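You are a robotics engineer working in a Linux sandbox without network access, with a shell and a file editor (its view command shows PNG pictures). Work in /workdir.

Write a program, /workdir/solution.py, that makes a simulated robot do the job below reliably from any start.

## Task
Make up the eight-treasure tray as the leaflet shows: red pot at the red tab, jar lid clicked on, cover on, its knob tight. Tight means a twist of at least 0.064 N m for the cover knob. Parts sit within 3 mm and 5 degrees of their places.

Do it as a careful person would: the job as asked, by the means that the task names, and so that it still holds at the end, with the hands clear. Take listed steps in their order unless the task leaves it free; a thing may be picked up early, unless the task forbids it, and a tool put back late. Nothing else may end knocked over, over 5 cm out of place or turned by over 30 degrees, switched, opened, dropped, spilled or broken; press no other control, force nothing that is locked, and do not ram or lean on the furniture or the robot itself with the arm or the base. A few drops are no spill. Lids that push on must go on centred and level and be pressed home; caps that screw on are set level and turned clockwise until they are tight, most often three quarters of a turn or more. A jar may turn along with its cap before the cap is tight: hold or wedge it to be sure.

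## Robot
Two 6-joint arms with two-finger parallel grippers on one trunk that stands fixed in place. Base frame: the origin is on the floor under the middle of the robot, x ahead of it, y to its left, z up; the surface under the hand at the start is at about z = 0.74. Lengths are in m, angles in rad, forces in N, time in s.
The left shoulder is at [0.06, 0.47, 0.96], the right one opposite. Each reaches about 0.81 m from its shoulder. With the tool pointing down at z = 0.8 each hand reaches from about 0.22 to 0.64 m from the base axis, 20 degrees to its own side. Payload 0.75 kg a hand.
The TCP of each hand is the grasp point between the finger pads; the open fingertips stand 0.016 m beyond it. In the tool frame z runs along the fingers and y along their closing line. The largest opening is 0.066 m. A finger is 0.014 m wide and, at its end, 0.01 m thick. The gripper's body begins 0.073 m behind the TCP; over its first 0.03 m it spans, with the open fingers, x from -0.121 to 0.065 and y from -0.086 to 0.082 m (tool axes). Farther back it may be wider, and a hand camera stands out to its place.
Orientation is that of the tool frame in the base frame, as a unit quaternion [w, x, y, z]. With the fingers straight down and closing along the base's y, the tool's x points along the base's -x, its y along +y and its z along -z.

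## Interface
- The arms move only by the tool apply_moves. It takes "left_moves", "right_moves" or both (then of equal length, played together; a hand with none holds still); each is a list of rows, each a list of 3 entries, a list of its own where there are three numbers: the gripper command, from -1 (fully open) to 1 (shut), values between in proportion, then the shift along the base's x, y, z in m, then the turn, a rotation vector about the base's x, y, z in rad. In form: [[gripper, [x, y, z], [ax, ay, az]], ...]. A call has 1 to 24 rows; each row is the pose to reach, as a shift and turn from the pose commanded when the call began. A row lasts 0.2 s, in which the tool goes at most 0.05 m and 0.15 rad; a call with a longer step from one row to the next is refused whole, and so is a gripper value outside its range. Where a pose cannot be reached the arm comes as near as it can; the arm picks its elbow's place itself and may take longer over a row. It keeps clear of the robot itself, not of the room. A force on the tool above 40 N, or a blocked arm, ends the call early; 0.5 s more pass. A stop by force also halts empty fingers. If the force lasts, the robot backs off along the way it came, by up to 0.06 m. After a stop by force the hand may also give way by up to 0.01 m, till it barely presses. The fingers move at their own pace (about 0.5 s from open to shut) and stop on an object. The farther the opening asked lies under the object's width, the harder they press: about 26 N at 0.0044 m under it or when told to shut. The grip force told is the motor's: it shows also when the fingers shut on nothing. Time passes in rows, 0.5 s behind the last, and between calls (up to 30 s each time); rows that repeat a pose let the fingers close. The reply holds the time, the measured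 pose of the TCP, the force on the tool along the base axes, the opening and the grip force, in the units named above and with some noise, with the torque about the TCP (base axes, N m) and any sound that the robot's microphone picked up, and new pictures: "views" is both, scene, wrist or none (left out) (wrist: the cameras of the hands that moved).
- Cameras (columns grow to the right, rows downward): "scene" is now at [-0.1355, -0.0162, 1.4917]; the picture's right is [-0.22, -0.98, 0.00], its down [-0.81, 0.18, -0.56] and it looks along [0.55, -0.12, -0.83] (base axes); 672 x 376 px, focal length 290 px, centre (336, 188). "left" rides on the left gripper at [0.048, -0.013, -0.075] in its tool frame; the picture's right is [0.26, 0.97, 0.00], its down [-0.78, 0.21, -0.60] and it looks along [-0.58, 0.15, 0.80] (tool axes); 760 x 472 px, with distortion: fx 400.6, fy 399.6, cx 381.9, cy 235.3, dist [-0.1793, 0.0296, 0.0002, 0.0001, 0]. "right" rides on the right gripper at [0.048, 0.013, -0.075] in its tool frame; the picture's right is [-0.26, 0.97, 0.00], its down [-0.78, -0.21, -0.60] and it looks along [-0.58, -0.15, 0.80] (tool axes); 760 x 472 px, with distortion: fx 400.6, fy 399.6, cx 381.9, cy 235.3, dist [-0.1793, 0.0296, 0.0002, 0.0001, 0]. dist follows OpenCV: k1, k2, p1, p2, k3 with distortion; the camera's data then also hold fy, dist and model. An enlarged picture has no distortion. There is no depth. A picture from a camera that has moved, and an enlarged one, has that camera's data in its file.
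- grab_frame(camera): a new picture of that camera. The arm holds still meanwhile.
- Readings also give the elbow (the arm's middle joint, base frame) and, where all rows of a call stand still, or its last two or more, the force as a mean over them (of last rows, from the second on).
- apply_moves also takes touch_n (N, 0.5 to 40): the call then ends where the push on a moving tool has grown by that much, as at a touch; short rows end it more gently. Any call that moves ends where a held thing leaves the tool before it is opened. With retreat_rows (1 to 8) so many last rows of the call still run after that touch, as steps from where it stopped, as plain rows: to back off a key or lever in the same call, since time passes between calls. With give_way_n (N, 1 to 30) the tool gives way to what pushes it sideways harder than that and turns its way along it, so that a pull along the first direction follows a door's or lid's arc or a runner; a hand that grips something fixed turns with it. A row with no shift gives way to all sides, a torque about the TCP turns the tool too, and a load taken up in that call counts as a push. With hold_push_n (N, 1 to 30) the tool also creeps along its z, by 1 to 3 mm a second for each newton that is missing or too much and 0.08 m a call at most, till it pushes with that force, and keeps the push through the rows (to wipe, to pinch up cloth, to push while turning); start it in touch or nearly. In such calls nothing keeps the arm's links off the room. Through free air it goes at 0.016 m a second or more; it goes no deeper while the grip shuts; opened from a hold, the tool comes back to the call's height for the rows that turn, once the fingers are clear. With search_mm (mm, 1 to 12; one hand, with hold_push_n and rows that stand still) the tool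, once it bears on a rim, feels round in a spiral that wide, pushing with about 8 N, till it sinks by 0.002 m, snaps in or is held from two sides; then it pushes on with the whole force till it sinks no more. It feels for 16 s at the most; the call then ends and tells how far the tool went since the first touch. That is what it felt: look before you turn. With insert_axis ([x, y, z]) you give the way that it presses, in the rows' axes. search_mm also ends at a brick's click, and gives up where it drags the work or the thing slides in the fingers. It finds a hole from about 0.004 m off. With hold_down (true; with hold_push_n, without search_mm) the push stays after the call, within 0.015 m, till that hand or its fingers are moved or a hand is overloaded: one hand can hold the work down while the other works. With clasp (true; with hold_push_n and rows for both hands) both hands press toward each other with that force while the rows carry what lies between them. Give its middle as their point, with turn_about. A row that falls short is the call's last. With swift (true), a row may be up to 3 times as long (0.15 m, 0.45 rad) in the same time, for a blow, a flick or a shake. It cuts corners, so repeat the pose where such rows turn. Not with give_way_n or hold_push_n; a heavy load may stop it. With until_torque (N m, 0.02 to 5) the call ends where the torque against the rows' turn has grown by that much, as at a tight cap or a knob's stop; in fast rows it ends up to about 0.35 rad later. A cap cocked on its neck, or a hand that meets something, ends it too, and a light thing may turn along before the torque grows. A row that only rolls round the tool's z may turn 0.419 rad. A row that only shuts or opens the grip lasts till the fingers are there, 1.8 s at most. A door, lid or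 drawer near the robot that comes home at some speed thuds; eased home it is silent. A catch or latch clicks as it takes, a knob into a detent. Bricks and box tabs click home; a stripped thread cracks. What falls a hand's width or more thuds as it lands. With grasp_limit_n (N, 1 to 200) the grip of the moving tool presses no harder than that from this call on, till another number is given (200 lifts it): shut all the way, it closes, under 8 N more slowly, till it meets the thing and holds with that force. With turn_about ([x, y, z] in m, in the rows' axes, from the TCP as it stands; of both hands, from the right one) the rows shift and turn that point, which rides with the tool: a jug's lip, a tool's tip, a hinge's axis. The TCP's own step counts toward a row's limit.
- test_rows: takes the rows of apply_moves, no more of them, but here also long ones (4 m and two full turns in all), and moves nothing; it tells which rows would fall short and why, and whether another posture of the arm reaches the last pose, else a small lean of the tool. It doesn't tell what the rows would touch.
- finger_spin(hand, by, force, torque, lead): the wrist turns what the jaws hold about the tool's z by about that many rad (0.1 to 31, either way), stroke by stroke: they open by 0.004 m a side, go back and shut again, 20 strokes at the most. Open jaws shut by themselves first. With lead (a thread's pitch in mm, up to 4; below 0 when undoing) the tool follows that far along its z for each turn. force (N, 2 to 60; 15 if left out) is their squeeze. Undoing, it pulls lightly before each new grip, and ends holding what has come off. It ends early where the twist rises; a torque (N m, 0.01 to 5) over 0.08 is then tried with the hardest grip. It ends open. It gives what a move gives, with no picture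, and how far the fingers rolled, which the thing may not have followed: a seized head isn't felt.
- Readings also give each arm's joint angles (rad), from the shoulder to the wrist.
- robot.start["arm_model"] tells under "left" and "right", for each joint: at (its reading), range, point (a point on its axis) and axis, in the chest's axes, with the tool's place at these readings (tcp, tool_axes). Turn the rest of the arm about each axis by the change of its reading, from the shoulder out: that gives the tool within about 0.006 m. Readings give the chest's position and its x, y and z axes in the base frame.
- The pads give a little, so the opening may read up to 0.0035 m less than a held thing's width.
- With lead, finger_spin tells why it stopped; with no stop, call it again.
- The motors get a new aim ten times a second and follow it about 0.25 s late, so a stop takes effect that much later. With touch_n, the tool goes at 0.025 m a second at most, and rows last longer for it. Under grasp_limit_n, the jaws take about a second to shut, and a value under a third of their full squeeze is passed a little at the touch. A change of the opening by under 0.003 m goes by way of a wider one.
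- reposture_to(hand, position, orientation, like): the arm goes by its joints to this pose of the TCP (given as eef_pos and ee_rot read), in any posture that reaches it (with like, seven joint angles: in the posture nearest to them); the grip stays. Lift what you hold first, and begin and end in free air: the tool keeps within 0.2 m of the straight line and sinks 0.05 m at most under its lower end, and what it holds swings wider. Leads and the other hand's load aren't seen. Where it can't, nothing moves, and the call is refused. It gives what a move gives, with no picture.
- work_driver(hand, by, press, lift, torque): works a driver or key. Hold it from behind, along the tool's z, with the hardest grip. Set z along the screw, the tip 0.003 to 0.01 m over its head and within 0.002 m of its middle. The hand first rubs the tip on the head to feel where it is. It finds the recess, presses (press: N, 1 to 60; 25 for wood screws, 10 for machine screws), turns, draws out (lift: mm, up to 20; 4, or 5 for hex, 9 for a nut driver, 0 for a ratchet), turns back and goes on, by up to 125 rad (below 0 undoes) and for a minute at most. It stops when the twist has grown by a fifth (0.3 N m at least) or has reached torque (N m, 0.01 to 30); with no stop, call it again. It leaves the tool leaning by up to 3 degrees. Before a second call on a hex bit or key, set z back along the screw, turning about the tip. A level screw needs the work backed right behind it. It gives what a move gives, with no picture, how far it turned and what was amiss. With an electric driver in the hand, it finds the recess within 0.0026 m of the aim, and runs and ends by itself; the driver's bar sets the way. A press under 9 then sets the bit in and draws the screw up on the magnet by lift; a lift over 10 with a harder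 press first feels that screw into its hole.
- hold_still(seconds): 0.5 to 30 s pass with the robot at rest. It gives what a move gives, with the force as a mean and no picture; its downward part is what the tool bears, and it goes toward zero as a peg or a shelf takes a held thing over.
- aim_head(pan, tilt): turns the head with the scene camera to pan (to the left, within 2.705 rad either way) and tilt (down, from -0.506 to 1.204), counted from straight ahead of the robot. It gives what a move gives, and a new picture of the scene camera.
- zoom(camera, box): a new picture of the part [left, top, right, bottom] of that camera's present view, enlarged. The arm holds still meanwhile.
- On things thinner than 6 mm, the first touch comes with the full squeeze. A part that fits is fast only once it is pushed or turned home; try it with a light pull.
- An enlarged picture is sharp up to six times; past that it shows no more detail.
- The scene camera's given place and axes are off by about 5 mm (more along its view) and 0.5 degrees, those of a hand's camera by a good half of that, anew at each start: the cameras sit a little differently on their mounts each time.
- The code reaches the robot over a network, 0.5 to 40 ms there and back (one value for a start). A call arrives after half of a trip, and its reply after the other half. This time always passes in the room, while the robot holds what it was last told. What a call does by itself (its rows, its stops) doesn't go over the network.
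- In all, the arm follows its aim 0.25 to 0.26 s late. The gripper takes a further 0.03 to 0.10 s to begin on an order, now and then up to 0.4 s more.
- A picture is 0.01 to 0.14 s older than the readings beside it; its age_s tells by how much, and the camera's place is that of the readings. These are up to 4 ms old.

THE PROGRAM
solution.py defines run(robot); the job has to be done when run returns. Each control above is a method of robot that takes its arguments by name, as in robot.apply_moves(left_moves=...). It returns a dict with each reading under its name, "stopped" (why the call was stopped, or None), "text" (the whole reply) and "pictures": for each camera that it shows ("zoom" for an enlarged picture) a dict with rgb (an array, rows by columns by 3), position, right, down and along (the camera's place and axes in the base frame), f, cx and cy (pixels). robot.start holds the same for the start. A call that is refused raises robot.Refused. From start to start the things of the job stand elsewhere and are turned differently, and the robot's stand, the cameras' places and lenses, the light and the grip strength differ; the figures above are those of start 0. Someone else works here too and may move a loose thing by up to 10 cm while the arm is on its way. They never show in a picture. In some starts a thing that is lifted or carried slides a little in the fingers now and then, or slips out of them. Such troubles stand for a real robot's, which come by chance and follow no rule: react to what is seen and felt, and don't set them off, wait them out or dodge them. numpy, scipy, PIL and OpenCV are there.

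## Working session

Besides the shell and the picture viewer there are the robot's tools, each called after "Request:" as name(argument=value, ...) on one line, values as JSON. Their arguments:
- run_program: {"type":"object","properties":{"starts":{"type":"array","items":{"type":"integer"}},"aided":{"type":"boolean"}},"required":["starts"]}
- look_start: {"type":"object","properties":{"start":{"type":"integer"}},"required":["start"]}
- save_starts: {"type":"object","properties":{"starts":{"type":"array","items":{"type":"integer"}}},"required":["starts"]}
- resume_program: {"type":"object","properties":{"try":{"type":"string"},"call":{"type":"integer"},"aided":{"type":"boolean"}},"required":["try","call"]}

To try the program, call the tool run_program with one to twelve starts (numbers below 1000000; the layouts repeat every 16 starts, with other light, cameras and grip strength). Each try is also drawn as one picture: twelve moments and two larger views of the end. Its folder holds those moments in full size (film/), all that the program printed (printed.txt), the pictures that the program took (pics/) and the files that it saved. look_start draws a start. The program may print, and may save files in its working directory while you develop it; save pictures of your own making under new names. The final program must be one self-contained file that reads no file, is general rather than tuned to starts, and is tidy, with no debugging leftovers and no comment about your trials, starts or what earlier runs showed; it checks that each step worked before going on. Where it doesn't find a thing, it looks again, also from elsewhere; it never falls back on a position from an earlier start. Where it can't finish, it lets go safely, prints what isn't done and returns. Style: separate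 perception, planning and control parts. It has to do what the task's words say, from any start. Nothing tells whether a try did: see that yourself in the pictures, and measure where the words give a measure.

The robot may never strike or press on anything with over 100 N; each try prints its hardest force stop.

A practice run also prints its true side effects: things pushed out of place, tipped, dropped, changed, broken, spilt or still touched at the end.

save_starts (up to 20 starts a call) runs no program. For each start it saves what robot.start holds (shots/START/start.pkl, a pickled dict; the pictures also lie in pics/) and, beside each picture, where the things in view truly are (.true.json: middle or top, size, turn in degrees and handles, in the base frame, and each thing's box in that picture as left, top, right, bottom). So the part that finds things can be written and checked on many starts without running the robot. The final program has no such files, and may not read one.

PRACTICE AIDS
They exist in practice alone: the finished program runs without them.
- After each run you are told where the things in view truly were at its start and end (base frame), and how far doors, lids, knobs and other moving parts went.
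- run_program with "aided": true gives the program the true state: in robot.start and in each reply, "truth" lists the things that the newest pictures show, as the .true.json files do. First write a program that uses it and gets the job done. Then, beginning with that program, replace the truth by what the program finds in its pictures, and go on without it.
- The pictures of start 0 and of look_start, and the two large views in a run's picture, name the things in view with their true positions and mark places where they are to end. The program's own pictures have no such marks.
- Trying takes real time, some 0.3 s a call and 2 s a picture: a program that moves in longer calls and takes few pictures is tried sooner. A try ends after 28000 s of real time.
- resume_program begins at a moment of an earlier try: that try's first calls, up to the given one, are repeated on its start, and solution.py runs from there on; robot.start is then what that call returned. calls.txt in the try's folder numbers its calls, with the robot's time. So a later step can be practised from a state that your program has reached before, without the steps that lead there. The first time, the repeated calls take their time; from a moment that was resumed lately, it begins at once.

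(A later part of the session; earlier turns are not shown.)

View /workdir/runs/021_start17/film.png

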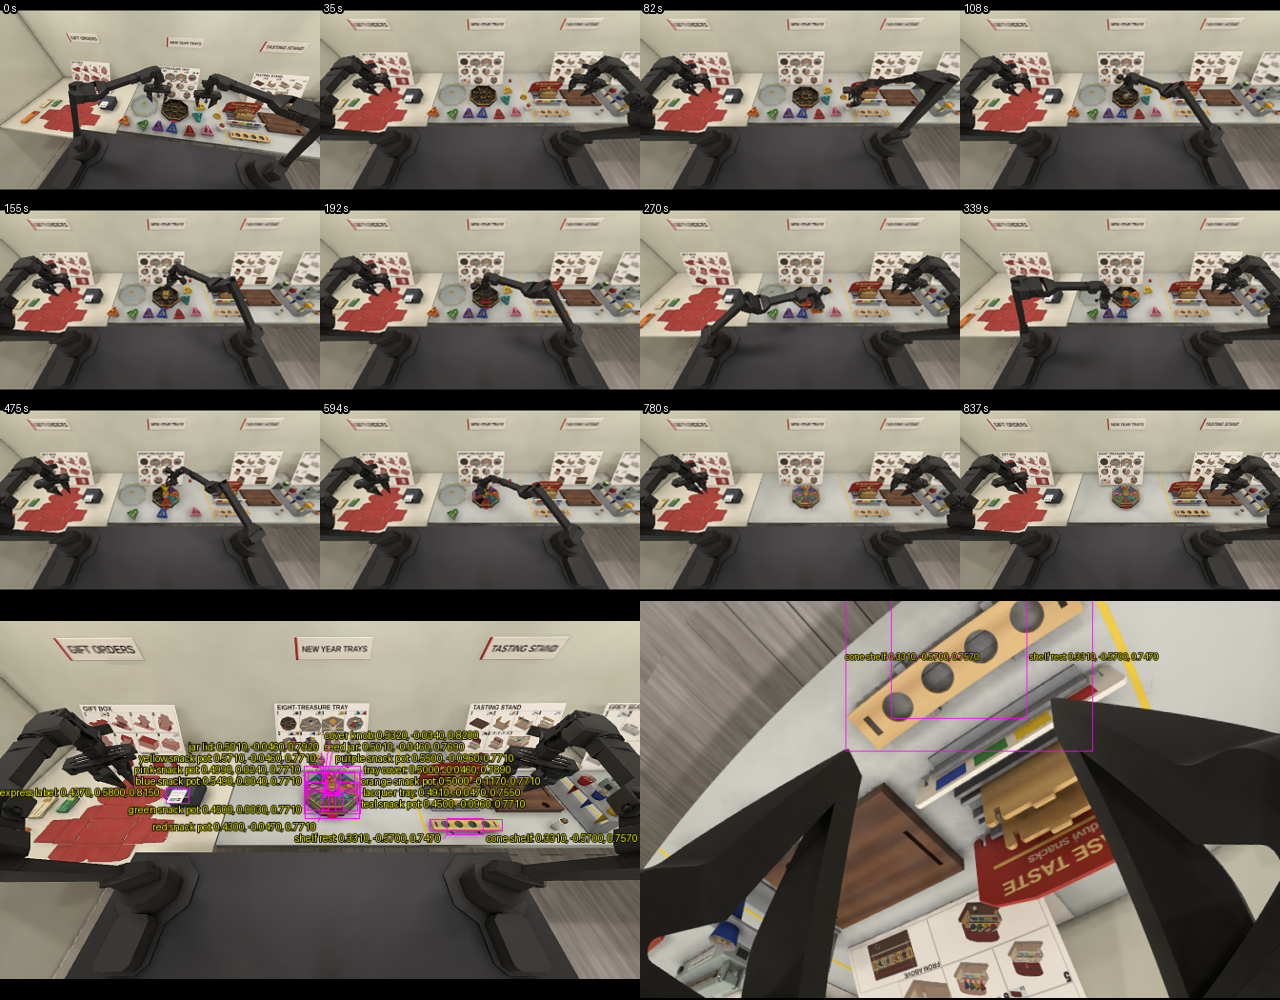

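```bash
cd /workdir && sed -n "462,520p" runs/021_start20/dev.txt | cut -c1-230; cat dev/lk.py dev/q2.py dev/q3.py dev/rp.py
```

```text
[717] reach cover knob left lean 25 
  look139 t=1103 left corr [0.4 0.5 0.3] [ 0.2 -0.1 -0.1] sd [1.  0.9 0.3] tra:53/54 tea:92/96 ora:45/54 pur:21/34 cov:73/89 kno:78/80  0.6s
  glance [] 8.7s
  look140 t=1114 left corr [ 0.2 -0.1 -0. ] [-0.   0.1 -0. ] sd [1.1 0.9 0.3] tra:38/42 tea:31/34 ora:46/50 cov:30/66 kno:75/77  0.8s
    settle 2.4 -> [ 0.3 -0.4  2.  -1.9 -3.   3.4] in 3
    settle 1.0 -> [-0.3 -0.9  0.  -0.7 -1.4 -6.7] in 0
  look141 t=1120 left corr [ 0.6  1.  -0.9] [0.1 0.  0. ] sd [1.1 1.1 0.7] tra:19/20 cov:8/18 kno:49/51  0.7s
    take done gap 28.9 F [-1.6, 2.5, 2.0] 
      cover knob est [405.7 -80.5  -1.5] [  0.1   0.1 -29.2] true ([0.409, -0.073, 0.753], 1.0, 0, [0.74, 0.766])
  look142 t=1126 left corr [ 0.3 -0.3  1.2] [-0.1 -0.1  0. ] sd [1.3 1.3 0.1] tra:141/187 red:159/159 tea:182/199 ora:304/310 pur:194/194 yel:174/177 blu:235/245 pin:147/148 gre:101/145 cov:583/674 kno:44/56  2.7s
[736] lower_in 
  look143 t=1130 left corr [ 0.2 -0.4 -0.3] [-0.2 -0.   0. ] sd [1.2 1.3 0.1] tra:137/181 red:158/159 tea:206/229 ora:255/261 pur:126/126 yel:74/76 blu:193/200 pin:207/210 gre:102/146 cov:599/677 kno:49/62  2.1s
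    settle 0.9 -> [-0.3  0.2  1.5  2.7  3.7 -1.2] in 4
    lower_in done gap 28.9 F [-4.7, 3.5, 1.9] h 2.9
      cover knob est [573.4  78.9  80.6] [ -0.1  -0.1 -14.5] true ([0.576, 0.087, 0.829], 16.0, 1, [0.816, 0.842])
[745] let_go 
  look144 t=1143 left corr [ 0.2 -0.1  0.1] [-0. -0.  0.] sd [0.8 0.8 0.1] tra:146/192 red:159/159 tea:226/237 ora:262/268 pur:240/240 yel:202/212 blu:239/251 pin:223/224 gre:101/146 cov:659/752 kno:106/163  6.5s
PRINT 750 Could not put the cover knob in its place: the cover knob does not sit in its place.
[750] get_clear 
[758] survey 7.0s
[758] take 
[758] reach cover knob left lean 35 
  look145 t=1169 left corr [-0.4 -0.1 -0.2] [ 0.   0.1 -0. ] sd [0.8 0.8 0.1] tra:7/11 tea:65/76 ora:116/116 pur:88/89 yel:126/128 blu:159/165 pin:74/74 cov:188/218 kno:77/87  1.4s
  glance [] 1.1s
  look146 t=1174 left corr [-0.  -0.1  0.3] [ 0.  0. -0.] sd [0.8 0.8 0.1] tea:37/59 ora:121/128 pur:78/80 yel:117/120 blu:161/163 pin:21/21 cov:148/163 kno:77/83  1.5s
    settle 2.2 -> [ 1.  -1.   4.7 -4.5 -1.7 -0.9] in 4
    settle 1.0 -> [ 0.9  0.  -1.  -0.2 -0.9  1.5] in 0
  look147 t=1182 left corr [-0.1  0.1  0. ] [ 0. -0. -0.] sd [0.7 0.7 0.1] tea:69/76 ora:91/91 pur:28/28 yel:71/72 blu:154/157 pin:57/60 cov:130/139 kno:45/57  1.5s
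    take done gap 28.5 F [-3.1, 1.8, 1.9] 
      cover knob est [574.7  77.4  75.4] [  6.7  14.2 -15.3] true ([0.58, 0.085, 0.828], 15.0, 16, [0.81, 0.846])
  look148 t=1187 left corr [-0.   0.1  0.1] [0.  0.1 0.1] sd [1.3 1.4 0.1] tra:136/181 red:158/159 tea:204/227 ora:292/300 pur:214/215 yel:232/235 blu:128/138 pin:140/141 gre:101/146 cov:600/692 kno:64/81  2.6s
[775] lower_in 
  look149 t=1191 left corr [0.  0.1 0.1] [ 0.1 -0.  -0. ] sd [1.3 1.3 0.1] tra:133/180 red:159/159 tea:194/230 ora:254/262 pur:196/197 yel:231/236 blu:95/105 pin:114/115 gre:102/146 cov:585/666 kno:65/84  3.3s
    settle 1.5 -> [ 0.1  0.7  0.4  3.1 -2.6  0.5] in 1
    lower_in done gap 28.5 F [-0.6, 1.8, 3.6] h -0.1
      cover knob est [573.2  78.4  82.6] [ -0.5  -0.4 -29.6] true ([0.575, 0.088, 0.826], -1.0, 0, [0.813, 0.839])
[781] let_go 
  look150 t=1202 left corr [ 0.2  0.  -0.2] [-0.1  0.   0. ] sd [0.8 0.8 0.1] tra:133/181 red:164/165 tea:247/258 ora:257/263 pur:221/227 yel:279/285 blu:220/230 pin:144/145 gre:99/145 cov:720/797 kno:136/166  3.0s
    let_go done gap 43.4 F [4.3, -2.5, -1.0] rel [ 0.7  0.1 -0.7] [ 0.  -0.   0.2]
      cover knob est [574.4  77.5  71.8] [  0.    0.  -29.5] true ([0.575, 0.088, 0.826], -1.0, 0, [0.813, 0.839])
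strokes left swing 75
[786] reach cover knob left lean 30 
  look151 t=1208 left corr [-0.4 -0.3 -0. ] [ 0.1  0.  -0.1] sd [0.8 0.8 0.1] ora:78/78 pur:119/121 yel:77/78 blu:130/138 pin:159/159 gre:73/74 cov:197/222 kno:71/84  1.3s
  glance [] 1.0s
  look152 t=1213 left corr [0.  0.2 0. ] [0. 0. 0.] sd [0.8 0.8 0.1] tra:138/181 red:159/159 tea:141/156 ora:187/194 pur:262/263 yel:87/88 blu:180/192 pin:285/293 gre:105/146 cov:574/646 kno:68/79  2.6s
    settle 1.9 -> [-0.2  0.1  0.2 -0.5 -0.3  1.9] in 1
    settle 2.0 -> [ 0.2 -0.2 -0.4  1.3  2.8  6.4] in 2
[796] run_down 
     push 1.5 [-4.7, 1.5, 0.6] [572.2  83.2 844.3]
  look153 t=1231 left corr [ 0.  -0.2  0. ] [ 0.  -0.1 -0. ] sd [0.7 0.7 0.1] tra:136/180 red:159/161 tea:138/156 ora:224/233 pur:161/164 yel:30/30 blu:100/129 pin:280/293 gre:158/201 cov:532/609 kno:61/84  2.6s
    settle 1.6 -> [-0.4 -0.1  0.3  0.2  1.9  2. ] in 1
    stroke: travel 0.2 ([0.575, 0.088, 0.826], -76.0, 0.813) (-90.0, 0) ([0.567, 0.088, 0.755], -89.0)
     push 1.5 [-3.2, 1.2, 2.5] [572.2  82.2 837. ]
  look154 t=1246 left corr [ 0.  -0.   0.1] [-0.  0.  0.] sd [0.6 0.6 0.1] tra:141/179 red:159/159 tea:137/155 ora:225/234 pur:158/159 yel:26/26 blu:97/129 pin:278/295 gre:157/202 cov:532/604 kno:69/85  3.2s
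    settle 0.5 -> [-0.3 -0.3 -0.3 -3.5  0.1  0.6] in 0
    stroke: travel 0.1 ([0.575, 0.088, 0.826], -150.0, 0.813) (-89.0, 0) ([0.567, 0.088, 0.755], -89.0)
     push 1.5 [-4.4, 3.1, 1.9] [572.5  81.  841.8]
  look155 t=1260 left corr [ 0.   0.1 -0.1] [0. 0. 0.] sd [0.6 0.6 0.1] tra:138/172 red:160/161 tea:138/148 ora:223/232 pur:159/162 yel:22/22 blu:107/139 pin:278/293 gre:156/201 cov:531/601 kno:59/85  3.1s
    settle 1.2 -> [-0.2 -0.8 -0.2 -3.6 -2.4 -3.3] in 1
import sys,cv2,numpy as np
d=sys.argv[1]; ims=[cv2.imread('/workdir/runs/%s/look%03d.jpg'%(d,int(i))) for i in sys.argv[2:]]
h=max(im.shape[0] for im in ims); ims=[np.pad(im,((0,h-im.shape[0]),(0,0),(0,0))) for im in ims]
if len(ims)%2: ims.append(0*ims[0])
cv2.imwrite('/workdir/tmp/a.png',np.vstack([np.hstack(ims[k:k+2]) for k in range(0,len(ims),2)]))
__name__='x'
exec(open('/workdir/dev/rp.py').read())
d=sys.argv[1]
for n in sys.argv[2:]:
    r=replay(f'runs/{d}/look{int(n):03d}.pkl'); print(n,line(r))
    for t in {r.arm.load,r.kit.tray,*r.doubtful}-{None}:
        tr=r.truth[t]; print('    ',t.name,mm(centre(t)),np.round(vector_of(t.pose[:3,:3])/DEG,1),'tilt %.1f'%(tilt_of(t.pose)/DEG),tr and (tr['centre'],tr['yaw'],tr['tilt'],tr['foot_top_z']))
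    t=r.arm.load or (r.doubtful and r.doubtful[0])
    if t and t is not r.kit.tray:
        rel=inverse(r.kit.place_of(t))@t.pose; print('     rel',mm(rel[:3,3]),np.round(vector_of(rel[:3,:3])/DEG,1))
"""for each look with a load over the tray: lean, width, relative error"""
exec(open('/workdir/dev/geo2.py').read())
import re
_NAMES = {'tray': 'lacquer tray', 'cover': 'tray cover'}
kit=Kit(); names=[t.name for t in kit.things]
def centre(name,P):
    if name=='tray': return P[:3,3]+0.008*P[:3,0]+0.0155*UP
    return carry(P,[0,0,{'seed jar':.0235,'jar lid':.006,'cover':.027,'cover knob':.013}.get(name,.0255)])
rows=[]
for d in sys.argv[1:]:
    for path in sorted(glob.glob(f'{d}/look*.pkl')):
        st=pickle.load(open(path,'rb'))
        if not st['load'] or 'tray' not in st['doubtful'] or st['load']=='tray': continue
        T={t['name']:t for t in st['truth'] or []}
        a=T.get(_NAMES.get(st['load'],st['load'].replace(' pot',' snack pot'))); b=T.get('lacquer tray')
        if not a or not b: continue
        L=st['after'][names.index(st['load'])]; Y=st['after'][0]
        e=(centre(st['load'],L)-centre('tray',Y))-(np.array(a['centre'])-b['centre'])
        tool=st['camera']@inverse(st['mount'])
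        lean=np.arcsin(np.clip(tool[2,0],-1,1))/-DEG
        rows.append((path,st['load'],lean,st['gap']*1e3,e*1e3,a['tilt'],tilt_of(L)/DEG,(L[2,3]-TABLE_Z)*1e3))
pickle.dump(rows,open('tmp/rel.pkl','wb'))
for r in rows:
    if np.abs(r[4][:2]).max()>2.0 or abs(r[2])>27: print(r[0][5:-4],r[1],'lean %.0f gap %.0f'%r[2:4],r[4].round(1),'tilt',r[5],'%.1f z %.0f'%r[6:8])
print(len(rows))
"""replay saved looks: rp.py run_dir [numbers]"""
exec(open('/workdir/dev/geo2.py').read())
import types,time,re
_NAMES = {'tray': 'lacquer tray', 'cover': 'tray cover'}
def mm(v): return np.round(np.asarray(v)*1e3,1)
class FakeArm:
    tool=property(lambda s:s.calibration.true_pose(s.joints))
def replay(path,head=True):
    st=pickle.load(open(path,'rb')); p=dict(st['picture']); p['rgb']=cv2.imdecode(p['rgb'],1)
    s=int(re.search(r'start(\d+)',path).group(1))%16
    start=pickle.load(open(f'shots/{s}/start.pkl','rb'))
    kit=Kit()
    for t,P,pl in zip(kit.things,st['poses'],st['placed']): t.pose=P; t.placed=pl
    a=FakeArm(); a.side=st['side']; a.joints=st['joints']; a.gap=st['gap']; a.mount=st['mount']; a.hold=st['hold']
    a.chain=Chain(a.side,start)
    if 'shoulder' in st: a.chain.shoulder=st['shoulder']
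    a.calibration=Calibration(a.chain); a.calibration.state,a.calibration.covariance,a.calibration.last_joints=[x.copy() for x in st['cal']]
    by={t.name:t for t in kit.things}; a.load=by.get(st['load'])
    pics={a.side:p}; eyes=Eyes(types.SimpleNamespace(call=lambda *x,**k:{'pictures':pics}),kit)
    if 'zoom' in st:
        pics['zoom']=dict(st['zoom'],rgb=cv2.imdecode(st['zoom']['rgb'],1)); eyes.head=Body(st['head'][0],doubt=st['head'][1]); eyes.head_picture=dict(st['head'][2],rgb=np.full(st['head'][2]['rgb'],128,np.uint8))
    before=a.tool; t0=time.time()
    amiss=eyes.look(a,*[by[n] for n in st['doubtful']],with_head='zoom' in st and head)
    truth={t['name']:t for t in st['truth'] or []}
    tr={t:truth.get(_NAMES.get(t.name,t.name.replace(' pot',' snack pot'))) for t in kit.things}
    return types.SimpleNamespace(st=st,kit=kit,arm=a,eyes=eyes,amiss=amiss,corr=twist_between(before,a.tool),dt=time.time()-t0,truth=tr,doubtful=[by[n] for n in st['doubtful']])
def centre(t):
    if t.name=='tray': return t.pose[:3,3]+0.008*t.pose[:3,0]+0.0155*UP
    return carry(t.pose,[0,0,{'seed jar':.0235,'jar lid':.006,'cover':.027,'cover knob':.013}.get(t.name,.0255)])
def line(r):
    f=r.eyes.fit; out='corr %s %s '%(mm(r.corr[:3]),np.round(r.corr[3:]/DEG,1))
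    out+=' '.join('%s:%d/%d'%(t.name.replace('seed ','').replace('jar ','').replace('cover ','')[:3],f.support(t)[0],f.expected(t)) for t in r.kit.found() if f.expected(t)>10)
    L=r.arm.load
    if L and r.kit.tray in r.doubtful and r.truth[L] and r.truth[r.kit.tray]:
        out+=' RELERR %s'%mm((centre(L)-centre(r.kit.tray))-(np.array(r.truth[L]['centre'])-r.truth[r.kit.tray]['centre']))
    return out+(' AMISS %s'%[t.name for t in r.amiss] if r.amiss else '')+' %.1fs'%r.dt
if __name__=='__main__':
    d=sys.argv[1]; ims=[]
    for path in ([f'runs/{d}/look{int(n):03d}.pkl' for n in sys.argv[2:]] or sorted(glob.glob(f'runs/{d}/look*.pkl'))):
        r=replay(path); print(path[-7:-4],r.st['load'] or '-',line(r))
        if sys.argv[2:]: ims.append(draw(r.eyes.hand_view,r.eyes.fit,1,False))
    if ims: tile(ims,'tmp/a.png',2,760,472)
```

```bash
cd /workdir && export OMP_NUM_THREADS=1 OPENBLAS_NUM_THREADS=1; python3 dev/lk.py runs/021_start17 92 93
```

```text
[ WARN:0@0.009] global loadsave.cpp:275 findDecoder imread_('/workdir/runs/runs/021_start17/look092.jpg'): can't open/read file: check file path/integrity
[ WARN:0@0.009] global loadsave.cpp:275 findDecoder imread_('/workdir/runs/runs/021_start17/look093.jpg'): can't open/read file: check file path/integrity
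Traceback (most recent call last):
  File "/workdir/dev/lk.py", line 3, in <module>
    h=max(im.shape[0] for im in ims); ims=[np.pad(im,((0,h-im.shape[0]),(0,0),(0,0))) for im in ims]
  File "/workdir/dev/lk.py", line 3, in <genexpr>
    h=max(im.shape[0] for im in ims); ims=[np.pad(im,((0,h-im.shape[0]),(0,0),(0,0))) for im in ims]
          ^^^^^^^^
AttributeError: 'NoneType' object has no attribute 'shape'
```

View /workdir/tmp/a.png

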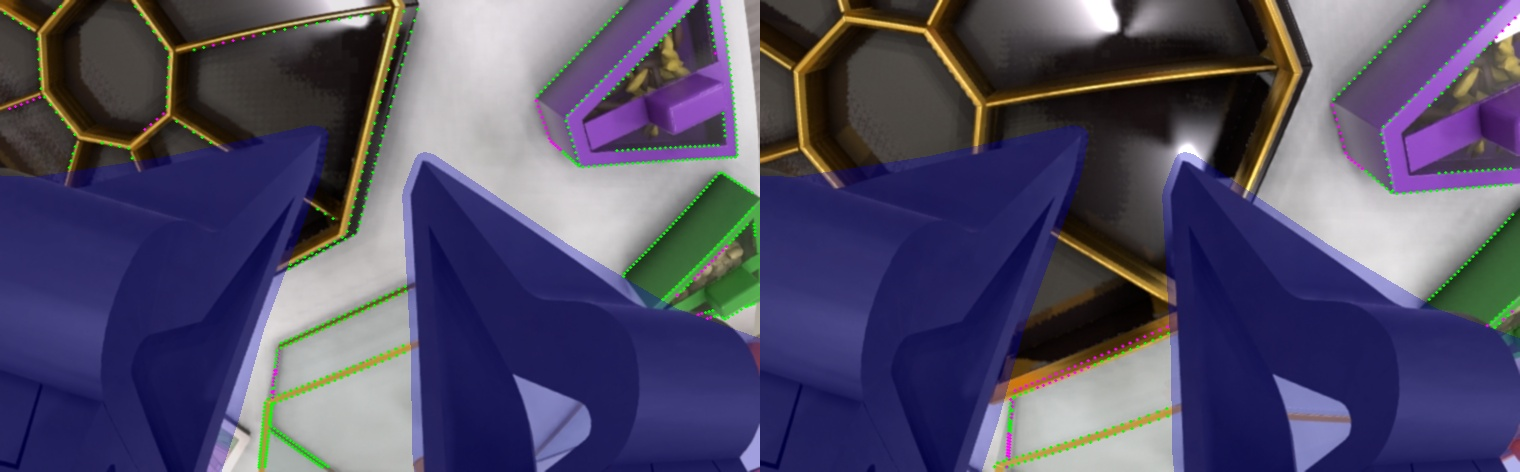

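```bash
cd /workdir && export OMP_NUM_THREADS=1 OPENBLAS_NUM_THREADS=1; python3 dev/lk.py 021_start17 91 92; python3 dev/q2.py 021_start17 91 92; python3 dev/q2.py 021_start20 142 143 148 149; python3 dev/q3.py runs/021_*
```

```text
91 corr [-0.4 -0.9 -0.5] [-0.4  0.1  0.1] tra:145/173 red:161/163 tea:111/147 ora:160/164 pur:202/205 yel:81/83 blu:106/111 pin:274/282 gre:196/211 cov:580/689 kno:41/48 RELERR [-1.6 -0.5 -0.5] 1.4s
     cover knob [502.7 -50.6 848. ] [-0.2 -0.1 30.4] tilt 0.2 ([0.5, -0.046, 0.848], -45.0, 0, [0.835, 0.861])
     tray [495.2 -51.2 755.5] [   0.     0.  -179.6] tilt 0.0 ([0.491, -0.047, 0.755], -90.0, 0, [0.74, 0.771])
     rel [ 0.4 -0.1 22.5] [  -0.1    0.3 -149.9]
92 corr [ 0.   0.1 -0.2] [ 0.  0. -0.] tra:136/173 red:162/163 tea:112/147 ora:182/186 pur:177/180 yel:74/75 blu:98/105 pin:248/255 gre:194/213 cov:580/672 kno:42/49 RELERR [-1.5 -1.3 -1.6] 1.3s
     cover knob [501.7 -50.5 834.9] [-0.  -0.3 30.5] tilt 0.3 ([0.499, -0.046, 0.836], -45.0, 1, [0.822, 0.849])
     tray [495.3 -50.3 755.5] [   0.     0.  -179.6] tilt 0.0 ([0.491, -0.047, 0.755], -90.0, 0, [0.74, 0.771])
     rel [1.3 0.7 9.4] [  -0.4    0.  -149.9]
142 corr [ 0.3 -0.3  1.2] [-0.1 -0.1  0. ] tra:141/187 red:159/159 tea:182/199 ora:304/310 pur:194/194 yel:174/177 blu:235/245 pin:147/148 gre:101/145 cov:583/674 kno:44/56 RELERR [-0.4 -0.7 -0.5] 1.4s
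     cover knob [576.5  76.2 855. ] [ -0.8  -1.1 -14.7] tilt 1.4 ([0.578, 0.087, 0.855], 16.0, 1, [0.842, 0.868])
     tray [565.9  78.  755.5] [   0.     0.  -179.7] tilt 0.0 ([0.567, 0.088, 0.755], -89.0, 0, [0.74, 0.771])
     rel [-3.2  2.6 29.5] [  1.6  -1.2 165. ]
143 corr [ 0.2 -0.4 -0.3] [-0.2 -0.   0. ] tra:137/181 red:158/159 tea:206/229 ora:255/261 pur:126/126 yel:74/76 blu:193/200 pin:207/210 gre:102/146 cov:599/677 kno:49/62 RELERR [-0.8  1.3 -0.9] 1.4s
     cover knob [573.4  78.9 833.6] [ -0.1  -0.1 -14.5] tilt 0.1 ([0.575, 0.088, 0.834], 16.0, 1, [0.821, 0.847])
     tray [566.2  77.6 755.5] [   0.     0.  -179.7] tilt 0.0 ([0.567, 0.088, 0.755], -89.0, 0, [0.74, 0.771])
     rel [ 0.4 -0.6  8.1] [  0.1  -0.1 165.2]
148 corr [-0.   0.1  0.1] [0.  0.1 0.1] tra:136/181 red:158/159 tea:204/227 ora:292/300 pur:214/215 yel:232/235 blu:128/138 pin:140/141 gre:101/146 cov:600/692 kno:64/81 RELERR [-0.   0.5 -0.8] 1.4s
     cover knob [573.8  78.  847.7] [ -0.3   0.  -29.4] tilt 0.3 ([0.575, 0.088, 0.848], -1.0, 0, [0.835, 0.862])
     tray [565.8  77.5 755.5] [   0.     0.  -179.8] tilt 0.0 ([0.567, 0.088, 0.755], -89.0, 0, [0.74, 0.771])
     rel [-0.3  0.4 22.2] [ -0.   -0.4 150.4]
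149 corr [0.  0.1 0.1] [ 0.1 -0.  -0. ] tra:133/180 red:159/159 tea:194/230 ora:254/262 pur:196/197 yel:231/236 blu:95/105 pin:114/115 gre:102/146 cov:585/666 kno:65/84 RELERR [ 0.3  0.1 -0.9] 1.4s
     cover knob [573.2  78.6 835.6] [ -0.5  -0.4 -29.6] tilt 0.6 ([0.574, 0.089, 0.836], -1.0, 0, [0.823, 0.85])
     tray [565.8  77.5 755.5] [   0.     0.  -179.8] tilt 0.0 ([0.567, 0.088, 0.755], -89.0, 0, [0.74, 0.771])
     rel [ 0.3 -0.2 10.2] [  0.5  -0.7 150.2]
021_start17/look016 jar lid lean -15 gap 55 [-2.2  0.  -1.4] tilt 1 0.8 z 72
021_start17/look060 yellow pot lean 41 gap 25 [-1.7  0.4 -0.2] tilt 1 0.7 z 52
021_start17/look061 yellow pot lean 40 gap 25 [-1.8  0.4  0.2] tilt 1 0.5 z 33
021_start17/look066 blue pot lean 34 gap 11 [-0.9  0.3 -0.1] tilt 1 0.8 z 52
021_start17/look067 blue pot lean 34 gap 11 [-0.7  0.  -0.6] tilt 1 0.7 z 36
021_start17/look073 pink pot lean 35 gap 11 [-1.   0.5 -0.6] tilt 1 0.7 z 50
021_start17/look074 pink pot lean 35 gap 11 [-1.3 -0.   0. ] tilt 1 0.2 z 37
021_start17/look085 cover lean 29 gap 5 [ 0.4  0.2 -1. ] tilt 0 0.5 z 58
021_start17/look086 cover lean 29 gap 5 [ 0.1 -0.3 -0.8] tilt 1 0.5 z 47
021_start20/look051 teal pot lean 30 gap 11 [-1.1  0.1  0.6] tilt 1 1.4 z 47
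021_start20/look052 teal pot lean 29 gap 11 [-0.6 -0.2  0.3] tilt 0 0.5 z 37
021_start20/look070 orange pot lean 50 gap 25 [-1.9 -1.6  0. ] tilt 0 1.4 z 48
021_start20/look071 orange pot lean 50 gap 25 [-1.8 -0.9 -0.8] tilt 1 0.6 z 34
021_start20/look091 purple pot lean 40 gap 11 [-1.2  0.1 -1.4] tilt 1 0.1 z 48
021_start20/look092 purple pot lean 39 gap 11 [-0.9 -0.9 -0.6] tilt 1 1.0 z 32
021_start20/look102 yellow pot lean 45 gap 11 [-1.8 -0.4  0.4] tilt 1 0.7 z 46
021_start20/look103 yellow pot lean 45 gap 11 [-0.6 -1.1 -0.1] tilt 0 0.6 z 36
021_start20/look148 cover knob lean 35 gap 28 [-0.   0.5 -0.8] tilt 0 0.3 z 95
021_start20/look149 cover knob lean 35 gap 28 [ 0.3  0.1 -0.9] tilt 0 0.6 z 83
021_start27/look075 cover lean 50 gap 5 [-0.2  0.5 -1.4] tilt 1 0.7 z 55
021_start27/look076 cover lean 50 gap 5 [-0.3  0.4 -1.9] tilt 1 0.7 z 46
021_start31/look057 yellow pot lean 30 gap 11 [-0.9  0.6 -0.3] tilt 0 0.3 z 49
021_start31/look058 yellow pot lean 29 gap 11 [-0.7  0.5  1.2] tilt 1 0.3 z 35
021_start31/look063 blue pot lean 35 gap 11 [-1.5 -0.1  0.5] tilt 1 1.4 z 44
021_start31/look064 blue pot lean 34 gap 11 [-1.2  0.2  0.5] tilt 0 0.8 z 37
021_start31/look069 pink pot lean 40 gap 11 [-0.4 -0.1 -0.3] tilt 0 0.2 z 49
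021_start31/look070 pink pot lean 40 gap 11 [-0.4 -0.5  0.2] tilt 0 0.5 z 37
021_start31/look086 cover lean 34 gap 5 [-0.8  0.2 -1.9] tilt 1 0.7 z 62
021_start31/look087 cover lean 34 gap 5 [-0.9  0.4 -1.7] tilt 1 0.6 z 50
98
```

View /workdir/tmp/a.png

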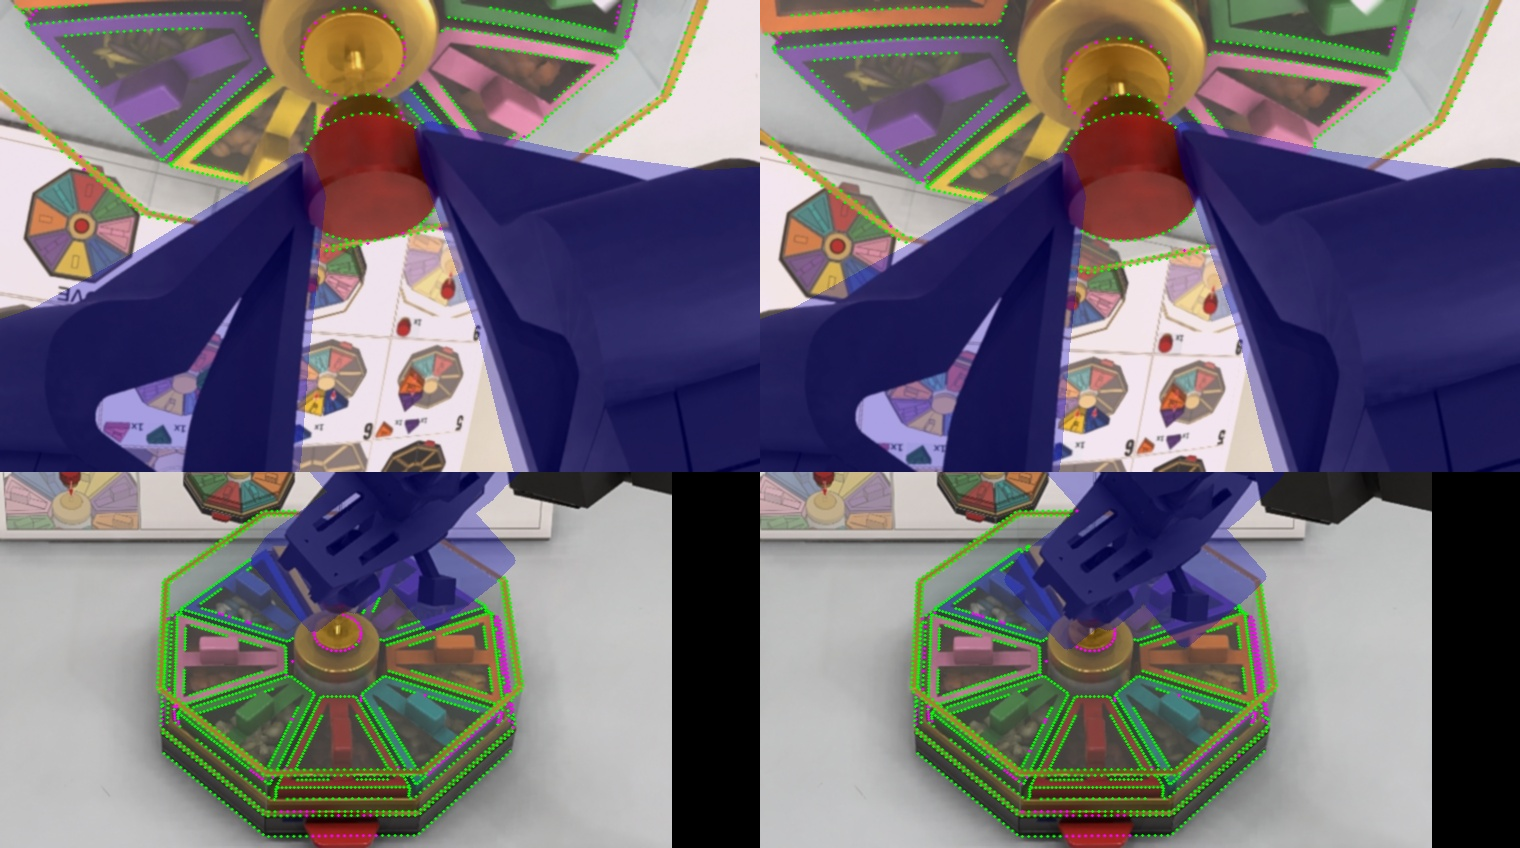

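```bash
cd /workdir && export OMP_NUM_THREADS=1 OPENBLAS_NUM_THREADS=1; cat dev/m2.py; python3 dev/m2.py runs/021_start17 478 493;  python3 dev/m2.py runs/021_start20 734 748; python3 dev/m2.py runs/021_start20 773 783; grep -A8 "lower_in $" runs/021_start31/dev.txt | tail -9| cut -c1-200;  grep -A8 "lower_in $" runs/021_start27/dev.txt | tail -9 | cut -c1-200; cat src/26_calibration.py
```

```text
exec(open('/workdir/dev/geo2.py').read())
start=pickle.load(open('shots/0/start.pkl','rb'))
def rows(d):
    for m in pickle.load(open(d+'/moves.pkl','rb')):
        c=Chain(m['side'],start); c.shoulder=m['shoulder']
        goal=c.pose(c.within_reach(m['path'][-1])); a=c.pose(m['q0']); b=c.pose(m['q1'])
        yield m,twist_between(a,goal)*1e3,twist_between(goal,b)*1e3
if __name__=='__main__':
    d=sys.argv[1]
    for m,w,e in rows(d):
        if int(sys.argv[2])<=m['call']<=int(sys.argv[3]): print(m['call'],m['load'],m['free'],'want',w.round(1),'err',e.round(1),'dq',((m['path'][-1]-m['q0'])*1e3).round(1),'eq',((m['q1']-m['path'][-1])*1e3).round(1),m['F'])
480 cover knob True want [ 0.1 -0.2 15.  -0.2 -0.1 -0.8] err [-2.6 -1.4 -6.3 -6.9 16.  -0.5] dq [ -0.1 -26.2   0.6   0.3  25.6  -0.5] eq [-0.4  9.9 -2.9 -2.4 10.3  0.5] [2.6, 0.3, -3.4]
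481 cover knob True want [ 0.3 -0.9 75.8 -1.  -0.4 -4.9] err [ 0.1  0.8 -1.4 -0.3  3.3  9. ] dq [  -0.7 -100.6  -59.3    1.7  159.9   -3.1] eq [ -0.1   6.4  -8.8   5.1   5.3 -10.9] [-0.3, 0.4, -1.5]
482 cover knob True want [-201.6  252.    15.9   15.4  -10.8  547.7] err [-0.4 -0.3 -1.2  0.7 -1.  -0.6] dq [ 499.1 -268.9  463.2   30.9 -212.2  -56.3] eq [ 0.2 -1.   6.2 -0.8 -6.4  1.3] [4.9, 4.2, -1.9]
485 cover knob True want [  0.3  -0.  -12.5   2.9   2.7  -0.4] err [-1.5  0.  -0.1 -3.7 -2.5  3.7] dq [ -1.7  17.4  11.8   5.7 -29.3  -3.4] eq [ 3.  -3.3  6.4 -5.4 -2.3  1.4] [-0.4, -0.4, 0.5]
488 cover knob True want [ 1.4  0.7 -2.5 -1.1  5.7 -2.7] err [ 0.4  0.4  1.1  4.3 -1.1 -2.8] dq [ -1.6  11.5 -14.2   3.5   7.5  -0.2] eq [-0.3 -1.5  0.   1.5 -2.4  2.2] [-4.2, -2.8, -0.1]
734 cover knob True want [166.1 157.   28.8   5.2   6.1 258.3] err [  3.7  -0.3   4.3 -10.3  -8.9  -0.2] dq [373.2 -51.6  -2.  -63.8  54.6 146.6] eq [  4.6   0.1 -11.   -5.5  -2.6   6.4] [3.9, -2.5, -1.3]
737 cover knob True want [ -2.8   2.1 -19.3  16.9  17.1  -0.9] err [-0.3  0.6 -1.6  1.9  0.7  2.6] dq [ -0.8  22.9  15.6   3.6 -14.7  -1.2] eq [-0.2  0.6  3.9  2.6 -2.7 -3.8] [-0.1, -0.1, 1.4]
740 cover knob True want [ 0.4 -0.6 -1.1  1.8  0.9 -2.5] err [-1.   0.8 -1.1  5.8  7.6  0.9] dq [-0.3  6.  -8.2 -0.2  4.   2.6] eq [ 0.   2.7 -4.   0.1 10.8 -0.6] [-4.0, 3.8, 0.9]
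741 cover knob True want [ 1.  -0.8  1.1 -5.8 -7.6 -0.9] err [-0.5  0.3 -2.8  1.3  2.   0.4] dq [ -0.   -2.7   4.   -0.1 -10.8   0.6] eq [-0.1  2.7  3.9  0.1 -4.2 -0.6] [3.6, -2.1, -2.2]
742 cover knob True want [ 0.5 -0.3  2.8 -1.3 -2.  -0.4] err [ 0.4 -0.1  1.8  2.4  3.1  1.1] dq [ 0.1 -2.7 -3.9 -0.1  4.2  0.6] eq [  0.2   2.9 -12.9   0.2  13.9  -0.6] [-0.4, 0.1, -2.3]
743 cover knob True want [-0.4  0.1 -1.8 -2.4 -3.1 -1.1] err [ 0.3 -0.3 -1.5 -3.  -3.6  0.1] dq [ -0.2  -2.9  12.9  -0.2 -13.9   0.6] eq [ -0.1   0.1   6.3   0.1 -11.   -0.6] [6.8, -4.9, -1.6]
744 cover knob False want [-0.4  0.2 -5.5  2.7  3.9 -1.7] err [ 0.5 -0.6  2.8 -6.9 -6.7  1. ] dq [ 0.1  8.4  1.6 -1.  -5.2  2.1] eq [ 0.  -7.3  7.  -0.9 -9.2 -1.1] [-1.7, 0.9, 4.4]
745 cover knob False want [-0.5  0.5 -4.8  6.8  6.8 -1.4] err [ 0.6 -0.7  4.9 -2.  -8.6 -1.3] dq [-0.   9.8 -4.9  0.7  4.6  1.5] eq [-1.4 -8.   0.7  4.5 -0.7 -1.5] [-4.7, 3.5, 1.9]
747 None True want [ 0.5  0.5 24.5  0.9 -1.1  5.6] err [-0.8  0.   1.1 -2.7 -1.6 -0.2] dq [ -0.1 -27.3 -31.7   2.9  58.9  -4.8] eq [-0.4 -6.5  9.3 -1.  -5.7 -0.2] [0.2, 0.0, -2.3]
748 None True want [-28.5  28.5  27.1   2.1   3.8  -6.7] err [-0.4 -1.   1.1  0.3 -3.6 -2.1] dq [  11.2 -192.3  262.1   -8.3  -66.1   19.6] eq [-2.6 -1.8  0.1  3.2 -0.9 -1.6] [5.4, -3.9, -0.5]
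773 cover knob True want [ -12.9    1.9   -4.3 -179.  -166.1 -299.4] err [-0.1  0.3 -1.2  2.2  3.4  3.4] dq [  50.5 -212.9  495.3 -305.2 -464.3  538.4] eq [-0.3  2.1 -1.   3.6  1.7 -6.4] [4.1, -4.2, -1.3]
776 cover knob True want [ -0.6   0.1 -12.2   4.1  -0.5  -8.9] err [-0.6  0.2  0.  -6.9 -1.5  3.1] dq [ -0.   17.4   9.1 -10.5 -21.1  22.4] eq [  0.7  -5.   12.   -9.8 -11.5   5.6] [1.0, -1.0, 0.0]
779 cover knob True want [ 0.6 -0.3 -3.  10.3  3.5 -3.2] err [-0.1 -0.7 -0.5 -3.   2.8 -0.5] dq [ -1.5  11.1 -14.6  12.7  11.1  -7.6] eq [ 0.1  2.6 -2.8 -5.5  1.5  2.6] [-4.9, 3.9, -0.2]
780 cover knob False want [-0.1  0.6 -6.5  2.5 -2.4 -0.9] err [ 0.6  0.1 -0.1  1.2 -0.3  2.8] dq [ -0.1   8.    7.6  -2.5 -15.5   7.6] eq [-0.1  1.6 -3.   4.3  0.7 -5.6] [-0.3, -0.3, 2.3]
781 cover knob False want [-0.7 -0.1 -1.9 -1.3  0.4 -3.2] err [ 0.7  0.   1.9  1.1 -0.7  3.2] dq [ 0.1  1.5  4.3 -6.6 -4.6  8.6] eq [-0.2 -1.3 -4.5  6.6  4.4 -8.6] [-0.6, 1.8, 3.6]
783 None True want [ 0.7  0.5 24.4  1.7 -1.4  5. ] err [ 0.1 -0.8  0.6 -1.8  3.6 -0.7] dq [ -0.1 -35.5 -19.7  26.7  50.6 -34.7] eq [ 0.   2.6 -7.2 -2.8  6.8 -0.3] [-0.8, 0.0, -2.2]
[470] lower_in 
  look093 t=671 right corr [0. 0. 0.] [ 0. -0. -0.] sd [1.2 1.4 0.1] tra:151/194 red:157/160 tea:109/159 ora:217/217 pur:169/174 yel:59/60 blu:144/154 pin:272/278 gre:170/186 cov:575/688 kno:64/77  2.
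    settle 2.2 -> [ 0.1 -0.3 -1.   5.6 -3.   2.1] in 1
    lower_in done gap 28.0 F [0.2, 0.9, 4.2] h -0.2
      cover knob est [ 571.5 -122.3   83.8] [ 0.2 -0.4 15. ] true ([0.564, -0.124, 0.826], -48.0, 0, [0.813, 0.839])
[476] let_go 
  look094 t=681 right corr [ 0.3 -0.   0.1] [ 0.1 -0.1  0.1] sd [0.8 0.8 0.1] tra:161/212 red:158/159 tea:143/150 ora:233/238 pur:198/199 yel:173/175 blu:211/222 pin:276/278 gre:201/227 cov:637/762 kn
    let_go done gap 43.0 F [3.9, 3.2, -0.7] rel [-0.1 -0.1 -0. ] [ 0.  -0.   0.5]
      cover knob est [ 573.  -123.3   72.5] [ 0.   0.  15.5] true ([0.564, -0.124, 0.826], -48.0, 0, [0.813, 0.839])
[422] lower_in 
  look082 t=592 right corr [ 0. -0.  0.] [-0. -0.  0.] sd [1.3 1.3 0.1] tra:145/212 red:157/159 tea:114/134 ora:250/252 pur:171/175 yel:61/62 blu:159/173 pin:204/213 gre:148/179 cov:558/682 kno:50/64 
    settle 1.9 -> [-0.6  0.1 -0.5  2.3 -1.5  0.8] in 2
    lower_in done gap 28.3 F [-4.3, -3.2, 0.4] h -0.3
      cover knob est [ 524.5 -128.7   82.7] [ 0.  -0.8 -0.1] true ([0.513, -0.125, 0.826], -102.0, 0, [0.813, 0.839])
[429] let_go 
  look083 t=602 right corr [ 0.3  0.  -0.2] [ 0.2 -0.  -0.1] sd [0.8 0.8 0.1] tra:148/252 red:166/171 tea:127/160 ora:270/270 pur:249/254 yel:178/180 blu:213/222 pin:211/217 gre:172/194 cov:632/786 kn
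    let_go done gap 42.9 F [4.9, 3.0, -0.5] rel [ 0.1 -0.1 -0.6] [ 0.  -0.  -0.3]
      cover knob est [ 524.8 -127.3   71.9] [ 0.   0.  -0.1] true ([0.513, -0.125, 0.826], -102.0, 0, [0.813, 0.839])


class Calibration:
    """How an arm's true tool pose differs from what its joints read; a Kalman filter learns it from the hand camera.

    The state holds lasting joint offsets, a twist of the whole arm about its shoulder, joint offsets that change with
    the posture, and a twist at the tool that holds only close to the last look.
    """

    SPREAD = np.r_[0.015, 0.025, 0.03, 0.04, 0.05, 0.05, [0.006] * 3, [0.006] * 3,
                   0.002, 0.004, 0.005, 0.008, 0.008, 0.008, [0.0008] * 3, [0.003] * 3]
    FADING = np.repeat([0.0, 0.0, 1.0, 4.0], 6)  # for each rad that the joints move

    def __init__(self, chain):
        self.chain, self.last_joints = chain, np.zeros(6)
        self.state, self.covariance = np.zeros(24), np.diag(self.SPREAD ** 2)

    def parts(self):
        lasting, whole, changing, local = self.state.reshape(4, 6)
        return twisted(np.eye(4), whole, self.chain.shoulder), lasting + changing, twisted(np.eye(4), local, np.zeros(3))

    def true_pose(self, joints):
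        whole, offsets, local = self.parts()
        return whole @ self.chain.pose(joints + offsets) @ local

    def joints_for(self, poses):
        whole, offsets, local = self.parts()
        return self.chain.solve(inverse(whole) @ poses @ inverse(local)) - offsets

    def effects(self, joints):
        """How the tool twists with each entry of the state."""
        pose, jacobian, whole = self.true_pose(joints), self.chain.jacobian(joints + self.parts()[1]), np.eye(6)
        whole[:3, 3:] = np.cross(np.eye(3), pose[:3, 3] - self.chain.shoulder).T
        return np.hstack([jacobian, whole, jacobian, block_diag(pose[:3, :3], pose[:3, :3])])

    def doubt_at(self, joints):
        """Moves the filter on to a posture, and gives the covariance of the tool's pose there."""
        kept = np.exp(-self.FADING * (0.02 + length(joints - self.last_joints)))
        self.covariance = self.covariance * np.outer(kept, kept) + np.diag((1 - kept ** 2) * self.SPREAD ** 2)
        self.last_joints, effects = joints, self.effects(joints)
        return effects @ self.covariance @ effects.T

    def learn(self, seen_pose, seen_doubt):
        """Takes in the tool's pose as a fit has found it, starting from the last doubt given."""
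        effects = self.effects(self.last_joints)
        doubt = effects @ self.covariance @ effects.T
        gain = self.covariance @ effects.T @ np.linalg.inv(doubt)
        for _ in range(2):
            self.state += gain @ twist_between(self.true_pose(self.last_joints), seen_pose)
        self.covariance -= gain @ (doubt - seen_doubt) @ gain.T
```

```bash
cd /workdir && export OMP_NUM_THREADS=1 OPENBLAS_NUM_THREADS=1; for s in 17 20 31 27; do echo "== $s"; grep -B5 -A6 "PRINT.*left the tool" runs/021_start$s/dev.txt | cut -c1-220; done; grep -l "left the tool" runs/*/dev.txt; grep -B12 -A14 "PRINT 368" runs/021_start17/dev.txt | cut -c1-220
```

```text
== 17
    settle 1.4 -> [ 0.4 -0.1  1.7  2.3 -3.2 -1.6] in 1
  look050 t=391 right corr [-0.1 -0.1  0.7] [-0.1  0.1 -0. ] sd [0.6 0.6 0.3] tra:40/51 pur:113/135 gre:10/13 cov:269/318  0.7s
    take done gap 25.0 F [1.3, 0.5, -0.2] 
      purple pot est [341.   85.9   0.8] [ -0.1   0.1 150.2] true ([0.337, 0.089, 0.766], 60.0, 0, [0.74, 0.791])
  call 265 apply_moves stopped in row 2 (right hand): the held thing left the tool; the commanded pose is now the measured one ['stopped in row 2 (right hand): the held thing left the tool; the commanded pose is now the 
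PRINT 265 Could not put the purple pot in its place: the right arm was stopped: stopped in row 2 (right hand): the held thing left the tool; the commanded pose is now the measured one.
[265] get_clear 
[274] survey 4.7s
      purple pot est [346.3  87.1   0. ] [ -0.  -0. 169.] true ([0.342, 0.09, 0.765], 79.0, 0, [0.74, 0.791])
[274] take 
[274] reach purple pot right lean 20 
  look051 t=416 right corr [-0.   0.  -0.4] [ 0.1 -0.  -0. ] sd [0.6 0.6 0.2] tra:104/115 pur:198/209 gre:53/59 cov:339/353  0.6s
== 20
    settle 1.6 -> [ 0.1  1.  -0.5  3.2  1.5  4.5] in 1
  look061 t=471 left corr [0.1 0.2 0.1] [-0.1 -0.1 -0. ] sd [0.6 0.9 0.3] tra:26/34 red:12/16 tea:12/12 ora:82/112 blu:31/48 pin:18/18 gre:15/26 cov:27/46  1.5s
    take done gap 24.8 F [0.3, -0.5, 1.9] 
      orange pot est [436.3 412.3   0.1] [  0.2  -0.4 -45.1] true ([0.435, 0.423, 0.765], -134.0, 0, [0.74, 0.791])
  call 318 apply_moves stopped in row 6 (left hand): the held thing left the tool; the commanded pose is now the measured one ['stopped in row 6 (left hand): the held thing left the tool; the commanded pose is now the me
PRINT 318 Could not put the orange pot in its place: the left arm was stopped: stopped in row 6 (left hand): the held thing left the tool; the commanded pose is now the measured one.
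[318] get_clear 
[326] survey 18.8s
      orange pot est [661.3  85.8  27. ] [-13.  -19.   70.4] true ([0.657, 0.097, 0.788], -20.0, 22, [0.745, 0.832])
[326] take 
[326] reach orange pot left lean -20 [425.2 398.1   0. ] [  0.   0. -15.]
  look062 t=518 left corr [-0.5  0.4  1.8] [0.  0.1 0.3] sd [0.6 0.6 0.3] tra:134/172 red:19/26 ora:152/152 yel:134/146 cov:111/115  0.8s
== 31
    settle 0.4 -> [-0.2  0.2 -0.5 -2.6  2.2  2.8] in 0
  look018 t=147 right corr [-0.6 -0.1  0.5] [-0.   0.1 -0. ] sd [0.6 0.6 0.4] tra:48/56 red:74/75 blu:70/70 pin:47/63  0.4s
    take done gap 25.2 F [-0.4, -1.2, 2.8] 
      red pot est [ 349.  -216.4    0.5] [  0.1   0.1 -87.4] true ([0.339, -0.217, 0.766], -177.0, 0, [0.74, 0.791])
  call 94 apply_moves stopped in row 2 (right hand): the held thing left the tool; the commanded pose is now the measured one ['stopped in row 2 (right hand): the held thing left the tool; the commanded pose is now the m
PRINT 94 Could not put the red pot in its place: the right arm was stopped: stopped in row 2 (right hand): the held thing left the tool; the commanded pose is now the measured one.
[94] get_clear 
[102] survey 4.8s
      red pot est [ 350.5 -215.9   -0. ] [  0.    0.  -87.6] true ([0.341, -0.216, 0.765], -178.0, 0, [0.74, 0.791])
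[102] take 
[102] reach red pot right lean -0 
  look019 t=165 right corr [ 0.5 -0.5 -0.4] [ 0.  -0.1  0.2] sd [0.5 0.6 0.3] tra:178/184 red:120/133 tea:28/28 pur:66/79 yel:105/108 blu:141/144 pin:168/173  0.5s
== 27
    settle 0.7 -> [-0.5  0.4 -0.4  1.1  3.9 -0.6] in 0
  look011 t=100 right corr [ 0.2  0.2 -0.1] [-0.  0. -0.] sd [0.7 0.7 0.4] tea:54/72 yel:27/27 lid:34/38 kno:24/24  0.4s
    take done gap 55.3 F [-2.8, -0.4, 2.4] 
      jar lid est [ 477.  -478.5   -0.9] [-0.1  0.   2. ] true ([0.464, -0.478, 0.746], -165.0, 0, [0.74, 0.752])
  call 59 apply_moves stopped in row 7 (right hand): the held thing left the tool; the commanded pose is now the measured one ['stopped in row 7 (right hand): the held thing left the tool; the commanded pose is now the m
PRINT 59 Could not put the jar lid in its place: the right arm was stopped: stopped in row 7 (right hand): the held thing left the tool; the commanded pose is now the measured one.
[59] get_clear 
[67] survey 4.8s
      jar lid est [ 479.1 -476.9   -0. ] [-0.  -0.  -0.1] true ([0.467, -0.477, 0.746], -168.0, 0, [0.74, 0.752])
[67] take 
[67] reach jar lid right lean 5 
  look012 t=122 right corr [-0.2 -0.8 -0.2] [ 0.1  0.1 -0.1] sd [0.8 0.6 0.4] tra:200/236 tea:132/134 yel:198/213 cov:19/22 lid:48/48  0.9s
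runs/013_start11/dev.txt
runs/020_start111/dev.txt
runs/021_start17/dev.txt
runs/021_start20/dev.txt
runs/021_start27/dev.txt
runs/021_start31/dev.txt
    settle 1.2 -> [-0.5 -0.2 -0.3  1.4  0.3 -1.6] in 1
    lower_in done gap 11.0 F [-3.0, -2.9, 2.9] h 1.4
      blue pot est [552.3  -1.5  36.4] [   0.7   -0.4 -134.7] true ([0.55, 0.004, 0.773], 135.0, 1, [0.746, 0.799])
[356] let_go 
  look068 t=530 right corr [ 0.  -0.2 -0.4] [ 0. -0. -0.] sd [0.7 0.6 0.2] tra:283/321 red:171/171 tea:165/168 ora:147/151 pur:108/109 yel:144/149 blu:188/201 cov:410/415 AMISS ['cover knob'] 3.2s
  glance [] 0.9s
    let_go done gap 28.0 F [3.6, 3.4, -1.2] rel [-0.8 -0.2  0. ] [-0.   0.  -0.2]
      blue pot est [553.5   0.4   6. ] [  -0.    -0.  -134.9] true ([0.549, 0.004, 0.771], 135.0, 0, [0.746, 0.797])
[362] take 
[362] reach pink pot right lean 35 
  look069 t=542 right corr [0. 0. 0.] [-0.  0.  0.] sd [2.3 2.1 2.1]  AMISS ['pink pot'] 0.6s
  glance [] 0.6s
PRINT 368 Could not put the pink pot in its place: the pink pot is not where it should be.
[368] get_clear 
[377] survey 4.5s
[377] take 
[377] reach pink pot right lean 35 
  look070 t=566 right corr [ 0.4  0.4 -0.1] [ 0.1 -0.1 -0. ] sd [1.6 1.7 0.6] pin:122/126  0.4s
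  glance [] 0.6s
  look071 t=569 right corr [-0.2 -0.1 -0.1] [-0.   0.1  0. ] sd [1.7 1.6 0.3] pin:101/108  0.4s
    settle 2.0 -> [-0.  -0.2  1.3 -0.4  0.5  0.5] in 1
    settle 1.1 -> [ 1.  -0.3  0.7 -1.8 -2.5  2.8] in 0
  look072 t=573 right corr [0. 0. 0.] [ 0. -0.  0.] sd [1.9 1.7 1. ] pin:86/92  0.3s
    take done gap 11.0 F [1.2, 0.3, 3.4] 
      pink pot est [ 342.  -276.4   -0.9] [ 0.   0.8 -0.7] true ([0.338, -0.274, 0.765], -91.0, 0, [0.74, 0.791])
  look073 t=582 right corr [ 0.4 -0.1 -0.5] [ 0.1 -0.1 -0. ] sd [0.7 0.7 0.2] tra:232/261 red:171/171 tea:165/169 ora:155/159 pur:109/109 blu:75/79 pin:226/260 gre:172/224 cov:302/322 AMISS ['cover knob'] 3.4s
[393] lower_in 
```

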